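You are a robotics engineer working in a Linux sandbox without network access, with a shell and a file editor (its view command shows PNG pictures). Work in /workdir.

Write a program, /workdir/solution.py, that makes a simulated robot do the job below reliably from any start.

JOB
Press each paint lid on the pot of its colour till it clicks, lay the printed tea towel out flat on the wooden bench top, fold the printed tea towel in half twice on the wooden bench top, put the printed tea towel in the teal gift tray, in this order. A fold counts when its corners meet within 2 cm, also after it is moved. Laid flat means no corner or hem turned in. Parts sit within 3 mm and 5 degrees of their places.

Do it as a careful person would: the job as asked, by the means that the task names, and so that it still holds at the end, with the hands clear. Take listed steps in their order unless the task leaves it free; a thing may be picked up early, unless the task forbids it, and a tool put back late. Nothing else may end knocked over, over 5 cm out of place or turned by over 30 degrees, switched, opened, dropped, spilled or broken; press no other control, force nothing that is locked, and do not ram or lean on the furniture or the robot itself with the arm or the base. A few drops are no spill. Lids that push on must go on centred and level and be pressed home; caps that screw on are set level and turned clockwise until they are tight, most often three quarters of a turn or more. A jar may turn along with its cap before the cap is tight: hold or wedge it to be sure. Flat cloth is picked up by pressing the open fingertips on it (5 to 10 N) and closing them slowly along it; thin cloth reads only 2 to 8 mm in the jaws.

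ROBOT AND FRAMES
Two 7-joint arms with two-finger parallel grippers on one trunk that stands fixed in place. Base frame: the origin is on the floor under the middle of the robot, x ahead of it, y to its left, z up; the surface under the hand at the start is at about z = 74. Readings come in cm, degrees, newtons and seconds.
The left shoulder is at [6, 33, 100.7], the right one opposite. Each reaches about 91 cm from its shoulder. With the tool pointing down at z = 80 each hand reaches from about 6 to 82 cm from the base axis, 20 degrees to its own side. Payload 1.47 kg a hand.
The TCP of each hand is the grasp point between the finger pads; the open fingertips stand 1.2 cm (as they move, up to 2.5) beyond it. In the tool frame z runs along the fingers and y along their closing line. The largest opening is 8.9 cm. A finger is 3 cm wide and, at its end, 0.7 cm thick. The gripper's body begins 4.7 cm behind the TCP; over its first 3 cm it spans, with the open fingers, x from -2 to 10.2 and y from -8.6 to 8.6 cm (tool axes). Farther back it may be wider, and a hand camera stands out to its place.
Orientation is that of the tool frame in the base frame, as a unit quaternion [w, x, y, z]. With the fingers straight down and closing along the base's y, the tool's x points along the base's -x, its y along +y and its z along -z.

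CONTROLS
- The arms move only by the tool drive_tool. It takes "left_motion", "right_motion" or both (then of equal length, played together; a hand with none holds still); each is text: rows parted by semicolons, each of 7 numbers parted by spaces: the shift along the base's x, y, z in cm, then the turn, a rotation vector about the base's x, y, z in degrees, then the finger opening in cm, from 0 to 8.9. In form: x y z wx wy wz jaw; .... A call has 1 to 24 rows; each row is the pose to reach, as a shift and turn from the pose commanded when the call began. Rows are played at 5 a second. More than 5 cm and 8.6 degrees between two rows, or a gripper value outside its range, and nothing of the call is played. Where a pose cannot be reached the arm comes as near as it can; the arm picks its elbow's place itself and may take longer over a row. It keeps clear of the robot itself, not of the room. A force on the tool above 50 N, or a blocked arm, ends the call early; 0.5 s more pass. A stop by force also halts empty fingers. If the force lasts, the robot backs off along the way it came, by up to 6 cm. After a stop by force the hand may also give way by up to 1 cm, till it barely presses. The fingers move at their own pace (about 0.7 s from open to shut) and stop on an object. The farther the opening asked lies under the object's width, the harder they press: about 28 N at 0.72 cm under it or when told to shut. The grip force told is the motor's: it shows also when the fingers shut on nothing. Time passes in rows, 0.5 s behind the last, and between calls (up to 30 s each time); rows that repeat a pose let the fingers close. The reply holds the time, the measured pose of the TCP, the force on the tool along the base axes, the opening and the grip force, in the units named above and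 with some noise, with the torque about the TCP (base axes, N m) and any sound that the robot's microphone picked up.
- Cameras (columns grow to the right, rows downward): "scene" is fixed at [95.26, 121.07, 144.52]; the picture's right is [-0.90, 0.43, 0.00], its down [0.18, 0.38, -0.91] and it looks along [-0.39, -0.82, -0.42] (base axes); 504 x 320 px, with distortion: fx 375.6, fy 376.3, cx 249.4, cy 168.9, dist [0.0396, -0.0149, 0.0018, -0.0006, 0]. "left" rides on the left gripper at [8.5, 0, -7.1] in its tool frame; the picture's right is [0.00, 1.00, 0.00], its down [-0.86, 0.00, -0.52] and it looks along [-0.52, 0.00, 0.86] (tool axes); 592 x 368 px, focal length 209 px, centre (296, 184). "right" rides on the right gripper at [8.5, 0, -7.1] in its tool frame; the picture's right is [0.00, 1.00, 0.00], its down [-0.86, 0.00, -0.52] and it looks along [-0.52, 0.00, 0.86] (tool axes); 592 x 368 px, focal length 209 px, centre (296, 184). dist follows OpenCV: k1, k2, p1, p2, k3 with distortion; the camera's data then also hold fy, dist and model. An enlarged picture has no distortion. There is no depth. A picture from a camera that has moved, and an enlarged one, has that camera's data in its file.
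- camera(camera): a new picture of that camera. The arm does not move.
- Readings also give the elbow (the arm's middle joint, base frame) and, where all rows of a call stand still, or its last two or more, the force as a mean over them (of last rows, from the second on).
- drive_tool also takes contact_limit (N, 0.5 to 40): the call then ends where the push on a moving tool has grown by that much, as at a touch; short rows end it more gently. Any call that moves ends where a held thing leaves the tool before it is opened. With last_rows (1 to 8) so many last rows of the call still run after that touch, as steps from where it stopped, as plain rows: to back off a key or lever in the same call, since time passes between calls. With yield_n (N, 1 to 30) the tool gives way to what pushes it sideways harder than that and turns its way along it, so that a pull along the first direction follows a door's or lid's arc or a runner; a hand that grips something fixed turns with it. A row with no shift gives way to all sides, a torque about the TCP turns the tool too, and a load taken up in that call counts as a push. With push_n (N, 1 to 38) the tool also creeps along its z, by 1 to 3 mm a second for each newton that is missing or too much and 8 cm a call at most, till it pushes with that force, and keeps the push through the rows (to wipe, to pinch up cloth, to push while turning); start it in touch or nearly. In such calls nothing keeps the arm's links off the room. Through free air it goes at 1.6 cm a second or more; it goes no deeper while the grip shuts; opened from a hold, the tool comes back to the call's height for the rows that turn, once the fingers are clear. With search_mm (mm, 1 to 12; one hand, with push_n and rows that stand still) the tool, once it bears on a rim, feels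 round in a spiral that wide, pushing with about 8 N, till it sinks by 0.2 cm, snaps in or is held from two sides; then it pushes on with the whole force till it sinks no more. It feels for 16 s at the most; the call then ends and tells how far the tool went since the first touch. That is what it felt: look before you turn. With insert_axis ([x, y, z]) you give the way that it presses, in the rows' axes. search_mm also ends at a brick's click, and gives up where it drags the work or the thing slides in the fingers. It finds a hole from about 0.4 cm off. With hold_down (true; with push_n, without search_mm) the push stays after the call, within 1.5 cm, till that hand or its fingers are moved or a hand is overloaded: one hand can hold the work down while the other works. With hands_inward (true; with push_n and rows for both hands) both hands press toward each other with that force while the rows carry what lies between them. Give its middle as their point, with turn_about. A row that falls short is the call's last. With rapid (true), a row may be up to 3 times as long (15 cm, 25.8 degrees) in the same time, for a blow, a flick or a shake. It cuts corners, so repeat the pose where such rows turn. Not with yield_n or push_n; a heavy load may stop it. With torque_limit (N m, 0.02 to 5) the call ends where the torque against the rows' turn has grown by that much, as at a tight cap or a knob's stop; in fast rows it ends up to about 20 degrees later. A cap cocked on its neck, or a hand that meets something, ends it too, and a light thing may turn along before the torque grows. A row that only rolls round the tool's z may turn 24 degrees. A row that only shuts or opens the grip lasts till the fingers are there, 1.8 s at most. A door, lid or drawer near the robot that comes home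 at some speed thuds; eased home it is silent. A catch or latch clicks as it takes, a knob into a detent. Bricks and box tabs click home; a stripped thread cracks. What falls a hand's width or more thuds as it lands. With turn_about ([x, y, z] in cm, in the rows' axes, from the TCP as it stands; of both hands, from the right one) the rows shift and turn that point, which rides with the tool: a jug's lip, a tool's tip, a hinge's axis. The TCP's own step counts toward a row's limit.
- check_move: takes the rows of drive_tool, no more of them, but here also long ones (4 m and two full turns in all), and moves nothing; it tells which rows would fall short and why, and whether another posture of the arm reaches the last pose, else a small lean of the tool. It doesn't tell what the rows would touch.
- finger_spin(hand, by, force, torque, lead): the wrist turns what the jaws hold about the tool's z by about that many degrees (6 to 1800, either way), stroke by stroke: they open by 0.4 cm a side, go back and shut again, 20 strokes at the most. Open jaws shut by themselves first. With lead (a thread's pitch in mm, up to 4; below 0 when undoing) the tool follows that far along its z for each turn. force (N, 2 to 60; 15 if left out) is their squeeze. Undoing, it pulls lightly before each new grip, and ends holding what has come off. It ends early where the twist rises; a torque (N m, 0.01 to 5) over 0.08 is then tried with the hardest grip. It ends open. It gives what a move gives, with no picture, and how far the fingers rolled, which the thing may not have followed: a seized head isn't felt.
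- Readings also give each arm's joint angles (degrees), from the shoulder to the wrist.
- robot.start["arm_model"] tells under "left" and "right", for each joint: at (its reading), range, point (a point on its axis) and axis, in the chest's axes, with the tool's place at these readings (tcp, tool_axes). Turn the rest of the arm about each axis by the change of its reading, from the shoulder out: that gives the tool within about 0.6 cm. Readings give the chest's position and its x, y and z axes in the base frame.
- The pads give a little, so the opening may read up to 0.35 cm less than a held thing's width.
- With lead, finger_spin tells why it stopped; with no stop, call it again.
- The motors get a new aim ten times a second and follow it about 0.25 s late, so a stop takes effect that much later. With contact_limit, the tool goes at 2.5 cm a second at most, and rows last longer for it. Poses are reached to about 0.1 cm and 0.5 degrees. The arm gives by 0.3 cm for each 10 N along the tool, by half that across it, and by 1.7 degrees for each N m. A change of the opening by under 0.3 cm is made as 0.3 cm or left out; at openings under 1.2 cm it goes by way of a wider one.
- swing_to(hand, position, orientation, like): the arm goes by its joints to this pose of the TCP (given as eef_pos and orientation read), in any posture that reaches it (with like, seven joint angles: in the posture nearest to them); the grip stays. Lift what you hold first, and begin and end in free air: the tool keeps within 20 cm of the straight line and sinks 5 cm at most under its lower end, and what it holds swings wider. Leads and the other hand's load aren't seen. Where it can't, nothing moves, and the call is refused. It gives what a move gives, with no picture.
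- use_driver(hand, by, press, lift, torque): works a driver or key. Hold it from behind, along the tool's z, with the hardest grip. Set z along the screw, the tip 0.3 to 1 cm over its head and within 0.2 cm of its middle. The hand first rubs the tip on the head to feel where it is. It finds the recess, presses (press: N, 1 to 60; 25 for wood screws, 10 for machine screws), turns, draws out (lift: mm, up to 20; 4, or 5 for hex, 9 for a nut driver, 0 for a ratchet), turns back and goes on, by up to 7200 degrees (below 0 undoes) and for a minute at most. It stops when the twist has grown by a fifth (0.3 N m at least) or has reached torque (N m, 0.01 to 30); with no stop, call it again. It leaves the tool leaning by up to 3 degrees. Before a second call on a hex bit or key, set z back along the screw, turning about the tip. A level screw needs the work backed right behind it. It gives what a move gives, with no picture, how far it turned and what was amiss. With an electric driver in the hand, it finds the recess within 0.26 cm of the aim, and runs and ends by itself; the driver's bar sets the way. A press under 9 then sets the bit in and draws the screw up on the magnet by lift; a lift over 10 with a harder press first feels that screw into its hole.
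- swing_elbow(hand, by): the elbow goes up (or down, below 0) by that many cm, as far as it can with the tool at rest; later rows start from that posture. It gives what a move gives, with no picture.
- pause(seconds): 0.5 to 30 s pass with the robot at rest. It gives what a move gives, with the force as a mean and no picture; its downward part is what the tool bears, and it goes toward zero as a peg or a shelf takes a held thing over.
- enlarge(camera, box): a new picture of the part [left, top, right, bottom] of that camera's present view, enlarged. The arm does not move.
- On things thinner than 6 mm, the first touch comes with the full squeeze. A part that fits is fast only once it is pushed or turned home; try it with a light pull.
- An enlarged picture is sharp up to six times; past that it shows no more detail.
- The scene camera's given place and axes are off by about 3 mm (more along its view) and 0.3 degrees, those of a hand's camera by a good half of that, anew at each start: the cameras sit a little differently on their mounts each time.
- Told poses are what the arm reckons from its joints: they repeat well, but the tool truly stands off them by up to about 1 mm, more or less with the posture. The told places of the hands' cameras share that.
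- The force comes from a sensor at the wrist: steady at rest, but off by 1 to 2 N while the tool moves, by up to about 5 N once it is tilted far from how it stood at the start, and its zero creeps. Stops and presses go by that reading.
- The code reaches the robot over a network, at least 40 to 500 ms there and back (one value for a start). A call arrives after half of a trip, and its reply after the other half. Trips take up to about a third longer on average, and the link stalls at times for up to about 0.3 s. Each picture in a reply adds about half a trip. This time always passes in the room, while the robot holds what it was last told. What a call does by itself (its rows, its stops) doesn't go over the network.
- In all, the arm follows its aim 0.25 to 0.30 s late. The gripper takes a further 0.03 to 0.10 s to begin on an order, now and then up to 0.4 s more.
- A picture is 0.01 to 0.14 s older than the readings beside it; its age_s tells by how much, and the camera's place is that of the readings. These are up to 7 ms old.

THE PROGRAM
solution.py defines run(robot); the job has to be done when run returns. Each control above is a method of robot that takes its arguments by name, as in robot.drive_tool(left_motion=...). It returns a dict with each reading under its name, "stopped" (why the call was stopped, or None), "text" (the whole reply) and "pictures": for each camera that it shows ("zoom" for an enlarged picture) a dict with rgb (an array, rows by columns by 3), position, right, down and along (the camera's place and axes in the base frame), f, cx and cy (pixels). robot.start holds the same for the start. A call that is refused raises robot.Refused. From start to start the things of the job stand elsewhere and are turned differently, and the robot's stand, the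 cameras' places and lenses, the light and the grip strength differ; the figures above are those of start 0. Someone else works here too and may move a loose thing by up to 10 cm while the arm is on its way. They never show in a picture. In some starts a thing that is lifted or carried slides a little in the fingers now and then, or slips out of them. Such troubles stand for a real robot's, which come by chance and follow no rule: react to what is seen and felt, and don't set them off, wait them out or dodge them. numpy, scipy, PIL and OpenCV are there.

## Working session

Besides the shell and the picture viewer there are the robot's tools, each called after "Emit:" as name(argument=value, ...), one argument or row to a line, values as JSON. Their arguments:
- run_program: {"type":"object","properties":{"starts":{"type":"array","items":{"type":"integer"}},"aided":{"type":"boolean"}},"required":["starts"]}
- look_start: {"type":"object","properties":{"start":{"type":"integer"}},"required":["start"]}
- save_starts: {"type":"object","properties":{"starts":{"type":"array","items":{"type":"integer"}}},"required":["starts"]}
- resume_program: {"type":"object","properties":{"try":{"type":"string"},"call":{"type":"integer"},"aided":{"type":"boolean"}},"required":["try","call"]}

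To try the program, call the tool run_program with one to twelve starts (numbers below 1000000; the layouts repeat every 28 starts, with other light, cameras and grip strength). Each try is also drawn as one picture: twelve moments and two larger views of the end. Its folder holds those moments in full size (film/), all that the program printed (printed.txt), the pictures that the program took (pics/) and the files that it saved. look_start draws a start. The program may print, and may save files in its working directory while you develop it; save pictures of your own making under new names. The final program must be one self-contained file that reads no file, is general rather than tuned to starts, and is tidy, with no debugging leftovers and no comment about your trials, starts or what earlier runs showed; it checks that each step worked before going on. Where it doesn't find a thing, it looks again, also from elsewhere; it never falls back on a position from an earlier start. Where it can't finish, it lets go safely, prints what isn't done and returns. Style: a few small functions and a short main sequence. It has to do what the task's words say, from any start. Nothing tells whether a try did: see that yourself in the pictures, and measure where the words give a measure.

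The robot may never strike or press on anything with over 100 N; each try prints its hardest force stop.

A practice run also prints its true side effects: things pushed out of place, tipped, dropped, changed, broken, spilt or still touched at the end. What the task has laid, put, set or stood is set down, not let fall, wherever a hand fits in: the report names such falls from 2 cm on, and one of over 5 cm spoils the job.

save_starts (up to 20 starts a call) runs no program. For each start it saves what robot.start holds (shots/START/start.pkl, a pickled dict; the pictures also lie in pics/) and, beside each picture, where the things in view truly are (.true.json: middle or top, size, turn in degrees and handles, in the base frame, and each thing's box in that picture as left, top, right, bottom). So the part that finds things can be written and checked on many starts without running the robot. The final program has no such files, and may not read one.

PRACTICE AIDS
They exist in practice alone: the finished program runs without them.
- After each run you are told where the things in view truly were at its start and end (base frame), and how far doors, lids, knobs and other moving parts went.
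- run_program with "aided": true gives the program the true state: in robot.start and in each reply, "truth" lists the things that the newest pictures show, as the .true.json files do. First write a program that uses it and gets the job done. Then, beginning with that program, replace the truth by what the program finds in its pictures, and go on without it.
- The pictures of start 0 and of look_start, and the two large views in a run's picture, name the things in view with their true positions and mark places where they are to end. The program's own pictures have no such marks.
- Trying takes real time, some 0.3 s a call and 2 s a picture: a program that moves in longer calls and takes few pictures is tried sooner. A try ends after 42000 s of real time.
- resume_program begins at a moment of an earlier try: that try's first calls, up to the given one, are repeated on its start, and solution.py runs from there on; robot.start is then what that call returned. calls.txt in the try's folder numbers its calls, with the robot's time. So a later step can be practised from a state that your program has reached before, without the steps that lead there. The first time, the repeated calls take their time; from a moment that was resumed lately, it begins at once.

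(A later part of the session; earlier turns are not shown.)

```bash
cd /workdir; python tmp/g5.py 038 039 040 041 042 045 047; grep -n "^SPINE\|^LEAVE\|^BITES\|^LET_\|^PAT\|^DOUBLE_EDGE" src_0{38,39,40,41,42,45,47}/cloth.py; grep -n "def lay_edge" -A16 src_042/cloth.py; sed -n 171,178p src_042/cloth.py; grep -n "^def take_edge" -A22 src_042/cloth.py
```

```text
038 365 DOWN ['0.47', '0.23'] hang z [ 0.   1.8  1.1  2.7] dx [-0.8 -0.  -0.2  1.2] dy [-0.   0.3  0.4 -0.6] 2.9>1.8
038 368 DOWN ['0.48', '0.29'] hang z [ 0.   1.5  0.5  2.1] dx [-0.8 -0.1 -0.3  1.2] dy [ 0.7  0.2  0.3 -1.2] 2.6>2.5
038 377 DOWN ['0.32', '0.4'] hang z [ 0.   0.6  0.8  3.7] dx [ 1.1  0.9 -1.4 -0.6] dy [-1.4 -0.9  2.2  0.1] 3.8>2.5
038 399 DOWN ['0.33', '0.2'] hang z [ 0.   0.3  0.3  2.2] dx [-0.9 -0.5  1.1  0.2] dy [ 0.3  0.4  0.2 -0.7] 3.6>1.9
median [[-0.8249999999999957, -0.07499999999999929, -0.2749999999999986, 0.6875000000000071], [0.11250000000000338, 0.21250000000000302, 0.3625000000000007, -0.6874999999999947]] 
mad [[0.06, 0.31, 0.85, 0.72], [0.5, 0.15, 0.17, 0.39]]
039 416 DOWN ['0.65', '0.29'] hang z [ 0.   0.8  0.3  2.2] dx [-2.6 -1.7  1.2  3. ] dy [-0.1 -0.9 -0.2  1.3] 3.2>4.1
039 419 DOWN ['0.36', '0.2'] hang z [ 2.9  3.9  0.   3.5] dx [-0.8 -0.6  0.8  0.6] dy [ 0.2 -1.   2.  -1. ] 3.9>3.7
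039 421 DOWN ['0.34', '0.23'] hang z [ 0.3  0.   1.   2.9] dx [-0.5 -0.2  0.4  0.3] dy [ 0.  -0.6  1.2 -0.6] 2.2>2.0
039 424 DOWN ['0.53', '0.25'] hang z [ 0.1  0.   0.1  1.7] dx [ 0.2 -0.1 -0.4  0.3] dy [-0.1  0.3  0.4 -0.5] 1.5>1.6
039 433 DOWN ['0.34', '0.34'] hang z [ 0.   0.3  1.   1.9] dx [-0.3  0.2  0.2 -0.2] dy [-0.4 -0.6  0.2  0.7] 4.0>3.2
039 447 DOWN ['0.36', '1.04'] hang z [ 0.2  0.   0.3  3.1] dx [ 0.  -0.1 -0.2  0.2] dy [ 0.2  0.1 -0.  -0.2] 2.3>2.6
median [[-0.38749999999999574, -0.15000000000000213, 0.31250000000000355, 0.29999999999999716], [-0.062499999999998224, -0.5750000000000011, 0.3125000000000009, -0.37499999999999556]] 
mad [[0.61, 0.33, 0.72, 0.28], [0.2, 0.61, 0.65, 0.67]]
040 449 DOWN ['0.48', '0.36'] hang z [ 0.6  0.   0.3  0.6] dx [-0.8 -0.5  0.3  0.9] dy [ 0.7 -0.1 -0.2 -0.4] 2.8>1.4
040 455 DOWN ['0.39', '0.35'] hang z [ 0.   0.9  1.9  3. ] dx [-0.8 -0.3  0.6  0.6] dy [-0.8 -1.9  2.4  0.3] 4.8>4.6
040 461 DOWN ['0.35', '0.47'] hang z [ 1.1  0.1  0.   2.2] dx [-0.   0.1 -0.4  0.5] dy [ 0.   0.2  0.3 -0.5] 1.4>2.1
040 468 DOWN ['1.04', '0.4'] hang z [ 1.1  0.   0.5  2.9] dx [-0.3 -1.1  0.5  0.9] dy [-0.6 -0.5  1.7 -0.6] 2.2>3.3
040 472 DOWN ['0.51', '0.43'] hang z [ 0.   0.6  0.9  2.2] dx [ 0.2  0.3 -0.4 -0.1] dy [ 0.4 -0.4  0.4 -0.2] 2.7>2.1
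median [[-0.29999999999999716, -0.32500000000000284, 0.32500000000000284, 0.5749999999999886], [0.0, -0.44999999999999574, 0.3500000000000014, -0.3999999999999986]] 
mad [[0.7, 0.56, 0.37, 0.48], [0.89, 0.52, 0.81, 0.22]]
041 500 DOWN ['0.99', '0.96'] hang z [ 7.   0.   2.4  6.3] dx [ 12.5 -14.6 -13.8  16. ] dy [-4.1  0.8  5.9 -2.5] 2.8>33.2
041 500 DOWN ['0.35', '0.38'] hang z [ 5.5  5.3  0.   2.9] dx [-1.1 -1.   0.6  1.6] dy [-2.4 -2.6  4.1  0.8] 1.2>6.1
041 503 DOWN ['0.4', '0.43'] hang z [ 0.1  0.   2.   3.4] dx [-0.2  0.   0.1  0.1] dy [ 0.4 -0.2 -0.2  0.2] 3.4>3.2
041 505 DOWN ['0.64', '1.08'] hang z [ 0.   0.2  1.2  2.5] dx [-0.7  0.2  0.   0.3] dy [-0.1 -0.8  2.1 -1.1] 4.3>3.8
041 508 DOWN ['0.41', '0.75'] hang z [ 0.   0.   0.1  0.5] dx [ 0.   0.  -0.1  0.1] dy [ 0.2  0.3 -0.2 -0.4] 2.3>2.5
041 524 FETCHE ['1.08', '0.44'] hang z [ 5.8  0.   0.   7. ] dx [ 5.6 -7.   0.5  1. ] dy [-5.9 -0.   6.4 -0.3] 2.2>14.9
041 524 DOWN ['0.92', '0.32'] hang z [ 7.2  0.1  0.   6.1] dx [ 6.  -7.5 -4.3  5.9] dy [-2.4  2.8  0.4 -0.8] 4.1>14.5
041 529 DOWN ['0.4', '0.32'] hang z [ 4.3  4.8  0.   3.1] dx [ 0.4  0.2 -0.6  0. ] dy [-0.8 -0.8  1.9 -0.4] 4.2>5.5
041 531 DOWN ['0.32', '0.73'] hang z [ 9.1  0.   0.   6.9] dx [ 5.8 -5.9 -6.1  6.2] dy [-5.3  2.   4.2 -0.9] 3.1>14.8
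median [[0.3999999999999986, -1.0250000000000057, -0.10000000000000142, 0.9500000000000064], [-2.375, -0.049999999999993605, 2.0500000000000007, -0.375]] 
mad [[2.26, 1.89, 0.96, 1.26], [3.29, 1.18, 3.18, 0.78]]
042 533 DOWN ['0.36', '1.06'] hang z [ 0.4  0.   0.2  3.5] dx [-0.2  1.  -0.2 -0.5] dy [ 0.5 -0.4  0.4 -0.4] 2.5>3.1
042 536 DOWN ['0.43', '0.36'] hang z [ 0.4  1.   0.   2.3] dx [-0.7  0.3 -0.1  0.4] dy [ 0.7 -0.  -0.1 -0.6] 2.7>2.7
042 539 DOWN ['0.56', '0.41'] hang z [ 0.   1.2  1.8  3.3] dx [-0.3  0.  -0.6  0.9] dy [-0.4  0.1  1.  -0.6] 4.2>3.3
042 552 DOWN ['0.6', '0.43'] hang z [ 0.   0.1  2.   2. ] dx [-0.4  0.3  0.   0.1] dy [ 1.1 -0.1 -0.3 -0.8] 2.8>2.6
042 557 DOWN ['0.32', '0.28'] hang z [ 0.1  0.6  0.   2.8] dx [-0.6 -0.2 -0.4  1.2] dy [ 0.9  0.6 -0.3 -1.2] 3.8>2.1
042 557 DOWN ['0.44', '0.44'] hang z [ 0.5  0.   1.6  2.8] dx [-0.1  0.1 -0.2  0.2] dy [ 0.3 -0.5 -0.1  0.4] 3.4>2.5
042 559 DOWN ['0.43', '0.69'] hang z [ 0.   0.3  1.1  4.1] dx [-0.2 -0.3  0.3  0.3] dy [ 0.5  0.1 -0.  -0.4] 2.8>3.4
042 564 DOWN ['0.55', '0.48'] hang z [ 0.   1.4  1.9  3. ] dx [-0.7 -0.3  1.3 -0.2] dy [ 1.1 -0.7 -0.3 -0.2] 2.0>2.6
median [[-0.3499999999999943, 0.05000000000000071, -0.13750000000000284, 0.23749999999999716], [0.6249999999999973, -0.0375000000000032, -0.11250000000000338, -0.5250000000000039]] 
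mad [[0.28, 0.43, 0.26, 0.48], [0.46, 0.39, 0.24, 0.26]]
047 584 LOOSE ['0.32', '0.56'] hang z [ 0.   1.3  2.7  3. ] dx [ 0.4  1.9 -1.7 -0.8] dy [-0.7  1.1 -1.   0.6] 1.8>2.5
047 585 LOOSE ['0.36', '0.28'] hang z [ 0.   1.7  2.4  2.2] dx [-0.7  3.2 -0.2 -2.4] dy [ 1.3  0.4 -1.1 -0.5] 2.2>3.5
047 587 LOOSE ['0.31', '0.43'] hang z [ 0.   1.2  2.7  2.4] dx [ 0.9  0.8 -2.1  0.4] dy [ 0.2 -0.6 -0.8  1.3] 1.6>2.3
047 587 LOOSE ['0.4', '0.84'] hang z [ 0.   0.9  2.8  3.9] dx [ 1.6  0.1  0.2 -2. ] dy [-0.1  0.8 -0.8  0.2] 1.9>2.1
047 589 LOOSE ['0.48', '0.36'] hang z [ 0.   1.2  2.7  2.9] dx [ 0.3  1.3 -1.8  0.3] dy [ 0.6  0.9 -0.6 -1. ] 1.4>2.0
047 592 LOOSE ['0.39', '0.31'] hang z [  0.3   0.   18.3  18.2] dx [ 10.6   9.9 -12.2  -8.3] dy [ 1.7  0.6 -1.8 -0.7] 3.3>20.4
047 595 LOOSE ['0.99', '0.77'] hang z [  0.    0.8  21.   23.2] dx [-3.9 -3.1  2.9  4. ] dy [ 8.8  8.5 -8.6 -8.7] 0.9>18.7
047 601 LOOSE ['0.4', '1.28'] hang z [  0.   22.1  20.7  24.1] dx [13.4 -2.9 -4.4 -6.1] dy [ 6.9 -1.8 -3.6 -1.4] 1.9>19.6
047 608 DOWN ['0.33', '0.33'] hang z [ 0.   0.3  1.9  2. ] dx [-0.8  0.1  0.8 -0.2] dy [-0.3  0.3 -0.6  0.7] 1.2>0.9
047 613 LOOSE ['0.32', '0.53'] hang z [ 0.   1.8  1.9  2.8] dx [ 0.   1.5 -0.7 -0.8] dy [ 0.4  0.7 -1.7  0.6] 1.3>1.9
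median [[0.3625000000000007, 1.037500000000005, -1.1750000000000025, -0.7750000000000004], [0.4875000000000025, 0.6999999999999984, -1.0625, -0.17499999999999982]] 
mad [[1.61, 1.41, 1.79, 1.74], [1.18, 0.54, 0.68, 1.17]]
src_038/cloth.py:6:BITES, GAP, HEM, INSET, LAYER = (3.0, 3.4, 3.8), 1.2, 2.1, 1.5, 0.13
src_038/cloth.py:7:LET_FALL = (1.3, 0, 0), (2, 0, 0), (2.7, 0, 0.1), (3.4, 0, 0.3), (3.4, 0, 0.8), (3.4, 0, 2), (3.4, 0, 3.2)
src_038/cloth.py:8:PAT_DOWN = (1.3, 0, 0), (2.3, 0, 0.5), (3.4, 0, 0.9), (3.4, 0, 0.9), (2.4, 1, 0.8), (1.4, 2, 0.2), (1.4, 2, 0), (1.4, 2, 1), (1.4, 2, 5.5)
src_038/cloth.py:9:LEAVE = (1.3, 0, 0), (2, 0, 0.3), (2, 0, 1.5), (2, 0, 3.2)
src_038/cloth.py:15:DOUBLE_EDGE = Edge(0, -1, 2, Grip(270, 2.0, 2.0, 90), Grip(270, 2.3, 2.3))
src_038/cloth.py:17:SPINE = Edge(0, -1, 4, Grip(270, 3.0, 1.5), Grip(270, 3.0, 1.5))
src_039/cloth.py:6:BITES, GAP, HEM, INSET, LAYER = (3.0, 3.4, 3.8), 1.2, 2.1, 1.5, 0.13
src_039/cloth.py:7:LET_FALL = (1.3, 0, 0), (2, 0, 0), (2.7, 0, 0.1), (3.4, 0, 0.3), (3.4, 0, 0.8), (3.4, 0, 2), (3.4, 0, 3.2)
src_039/cloth.py:8:PAT_DOWN = (1.3, 0, 0), (2.3, 0, 0.5), (3.4, 0, 0.9), (3.4, 0, 0.9), (2.4, 1, 0.8), (1.4, 2, 0.2), (1.4, 2, 0), (1.4, 2, 1), (1.4, 2, 5.5)
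src_039/cloth.py:9:LEAVE = (1.3, 0, 0), (2, 0, 0.3), (2, 0, 1.5), (2, 0, 3.2)
src_039/cloth.py:15:DOUBLE_EDGE = Edge(0, -1, 2, Grip(270, 2.8, 2.0, 90), Grip(270, 2.8, 3.2))
src_039/cloth.py:16:SPINE = Edge(0, -1, 4, Grip(270, 3.0, 1.8), Grip(270, 3.0, 1.8))
src_040/cloth.py:6:BITES, GAP, HEM, INSET, LAYER = (3.0, 3.4, 3.8), 1.2, 2.1, 1.5, 0.13
src_040/cloth.py:7:LET_FALL = (1.3, 0, 0), (2, 0, 0), (2.7, 0, 0.1), (3.4, 0, 0.3), (3.4, 0, 0.8), (3.4, 0, 2), (3.4, 0, 3.2)
src_040/cloth.py:8:PAT_DOWN = (1.3, 0, 0), (2.3, 0, 0.5), (3.4, 0, 0.9), (3.4, 0, 0.9), (2.4, 1, 0.8), (1.4, 2, 0.2), (1.4, 2, 0), (1.4, 2, 1), (1.4, 2, 5.5)
src_040/cloth.py:9:LEAVE = (1.3, 0, 0), (2, 0, 0.3), (2, 0, 1.5), (2, 0, 3.2)
src_040/cloth.py:15:DOUBLE_EDGE = Edge(0, -1, 2, Grip(270, 2.8, 2.0, 90), Grip(270, 2.8, 3.2))
src_040/cloth.py:16:SPINE = Edge(0, -1, 4, Grip(270, 3.0, 2.8), Grip(270, 3.0, 2.8))
src_041/cloth.py:6:BITES, GAP, HEM, INSET, LAYER = (3.0, 3.4, 3.8), 1.2, 2.1, 1.5, 0.13
src_041/cloth.py:7:LET_FALL = (1.3, 0, 0), (2, 0, 0), (2.7, 0, 0.1), (3.4, 0, 0.3), (3.4, 0, 0.8), (3.4, 0, 2), (3.4, 0, 3.2)
src_041/cloth.py:8:PAT_DOWN = (1.3, 0, 0), (2.3, 0, 0.5), (3.4, 0, 0.9), (3.4, 0, 0.9), (2.4, 1, 0.8), (1.4, 2, 0.2), (1.4, 2, 0), (1.4, 2, 1), (1.4, 2, 5.5)
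src_041/cloth.py:10:LEAVE = (1.3, 0, 0), (2, 0, 0.3), (2, 0, 1.5), (2, 0, 3.2)
src_041/cloth.py:16:DOUBLE_EDGE = Edge(0, -1, 2, Grip(270, 2.8, 2.0, 90), Grip(270, 2.8, 2.0, 90))
src_041/cloth.py:17:SPINE = Edge(0, -1, 4, Grip(270, 3.0, 2.8), Grip(270, 3.0, 2.8))
src_042/cloth.py:6:BITES, GAP, HEM, INSET, LAYER = (3.0, 3.4, 3.8), 1.2, 2.1, 1.5, 0.13
src_042/cloth.py:7:LET_FALL = (1.3, 0, 0), (2, 0, 0), (2.7, 0, 0.1), (3.4, 0, 0.3), (3.4, 0, 0.8), (3.4, 0, 2), (3.4, 0, 3.2)
src_042/cloth.py:8:PAT_DOWN = (1.3, 0, 0), (2.3, 0, 0.5), (3.4, 0, 0.9), (3.4, 0, 0.9), (2.4, 1, 0.8), (1.4, 2, 0.2), (1.4, 2, 0), (1.4, 2, 1), (1.4, 2, 5.5)
src_042/cloth.py:10:LEAVE = (1.3, 0, 0), (2, 0, 0.3), (2, 0, 1.5), (2, 0, 3.2)
src_042/cloth.py:16:DOUBLE_EDGE = Edge(0, -1, 2, Grip(270, 1.9, 3.2), Grip(270, 2.8, 3.2))
src_042/cloth.py:17:SPINE = Edge(0, -1, 4, Grip(270, 3.0, 2.8), Grip(270, 3.0, 2.8))
src_045/cloth.py:6:BITES, GAP, HEM, INSET, LAYER, FINGER = (3.0, 3.4, 3.8), 1.2, 2.1, 1.5, 0.13, 0.7
src_045/cloth.py:7:LET_FALL = (1.3, 0, 0), (2, 0, 0), (2.7, 0, 0.1), (3.4, 0, 0.3), (3.4, 0, 0.8), (3.4, 0, 2), (3.4, 0, 3.2)
src_045/cloth.py:8:PAT_DOWN = (1.3, 0, 0), (2.3, 0, 0.5), (3.4, 0, 0.9), (3.4, 0, 0.9), (2.4, 1, 0.8), (1.4, 2, 0.2), (1.4, 2, 0), (1.4, 2, 1), (1.4, 2, 5.5)
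src_045/cloth.py:10:LEAVE = (1.3, 0, 0), (2, 0, 0.3), (2, 0, 1.5), (2, 0, 3.2)
src_045/cloth.py:16:DOUBLE_EDGE = Edge(0, -1, 2, Grip(270, INSET, 3.2), Grip(270, 2.8, 3.2))
src_045/cloth.py:17:SPINE = Edge(0, -1, 4, Grip(270, 3.0, 2.8), Grip(270, 3.0, 2.8))
src_047/cloth.py:6:BITES, GAP, HEM, INSET, LAYER, FINGER = (3.0, 3.4, 3.8), 1.2, 2.1, 1.5, 0.13, 0.7
src_047/cloth.py:7:LET_FALL = (1.3, 0, 0), (2, 0, 0), (2.7, 0, 0.1), (3.4, 0, 0.3), (3.4, 0, 0.8), (3.4, 0, 2), (3.4, 0, 3.2)
src_047/cloth.py:8:PAT_DOWN = (1.3, 0, 0), (2.3, 0, 0.5), (3.4, 0, 0.9), (3.4, 0, 0.9), (2.4, 1, 0.8), (1.4, 2, 0.2), (1.4, 2, 0), (1.4, 2, 1), (1.4, 2, 5.5)
src_047/cloth.py:14:DOUBLE_EDGE = Edge(0, -1, 2, Grip(270, INSET, 3.2), Grip(270, 2.8, 3.2))
480:def lay_edge(bot, hold, middle, across, side, height, steps):
481-    set_down(bot, hold.poses(middle, across, side, height), side * right_of(across))
482-    loosen(bot, hold, middle, across, side, steps)
483-
484-
485-def turn_over(bot, bench, scene, edge, low, high, arc, level):
486-    """Lifts the edge toward the opposite one, whose middle is first drawn within these bounds. Returns the hold and the ends of the lower half."""
487-    ends = scene.ends(scene.axis(toward(edge.way)), -edge.side)
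488-    across, hold = way_of(ends), take_edge(bot, bench, scene, edge)
489-    ends += ends.mean(0).clip(low, high) - ends.mean(0)
490-    carry(bot, *(hold.poses(ends.mean(0) - right_of(across) * back, across, side, height) for back, height, side in arc), step=2.8)
491-    ends = bench.ends_below(ends, 1, level, 8.5)
492-    log("TAILS", *ends, norm(ends[0] - ends[1]) - hold.length, TW())
493-    if abs(norm(ends[0] - ends[1]) - hold.length) > 3:
494-        raise Setback("the lower half is out of shape")
495-    return hold, ends
496-
    log("PRESS")
    if max(loads.values())[0] > 35:
        raise Setback("the fingers stand on something")
    bot.play({h: [[*motion(now[h], at(jaw)[h]), jaw] for jaw in jaws] for h in bites})


def pinch(bot, bench, bites, opening, thickness, base=0.0, force=7):
    """Ploughs the cloth up against the inner fingertip and lifts it. Returns whether the fingers hold any."""
392:def take_edge(bot, bench, scene, edge):
393-    """Lifts all layers of the edge by its two ends."""
394-    hold = Hold(edge, scene.ends(scene.axis(toward(edge.way)), edge.side))
395-    for deeper in (0, 0.6, 1.2):
396-        carry(bot, above({h: bite._replace(xy=bite.xy + 2 * bite.out) for h, bite in hold.bites.items()}, 10), jaw=OPEN)
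397-        hold = Hold(edge, bench.ends_below(hold.ends, edge.side, 0.4 if edge.layers == 1 else 1.1), deeper)
398-        log("ENDS", edge.layers, deeper, *hold.ends, TW())
399-        if not hold.possible(bench):
400-            raise Setback("the edge is out of shape")
401-        held = close_on(bot, bench, hold)
402-        zoom(bot, HANDS, "edge")
403-        log("HELD", held, *[bot.width(h) for h in HANDS], *[bot.pose(h)[:3] for h in HANDS], TW())
404-        if held:
405-            return hold
406-        carry(bot, hold.lifted(-0.3, 2), hold.lifted(-0.5, 0.3 + 0.1 * edge.layers), step=1.5)
407-        release(bot, {h: bite.out for h, bite in hold.bites.items()}, LET_FALL)
408-    raise Setback("the fingers did not get the whole edge")
409-
410-
411-def set_down(bot, goal, out):
412-    carry(bot, *({h: p + vec(*(-back * out), rise, 0, 0, 0) for h, p in goal.items()} for back, rise in ((2, 3), (0, 1.2), (0, 0.4), (0, 0))), step=2.5)
413-
414-
```

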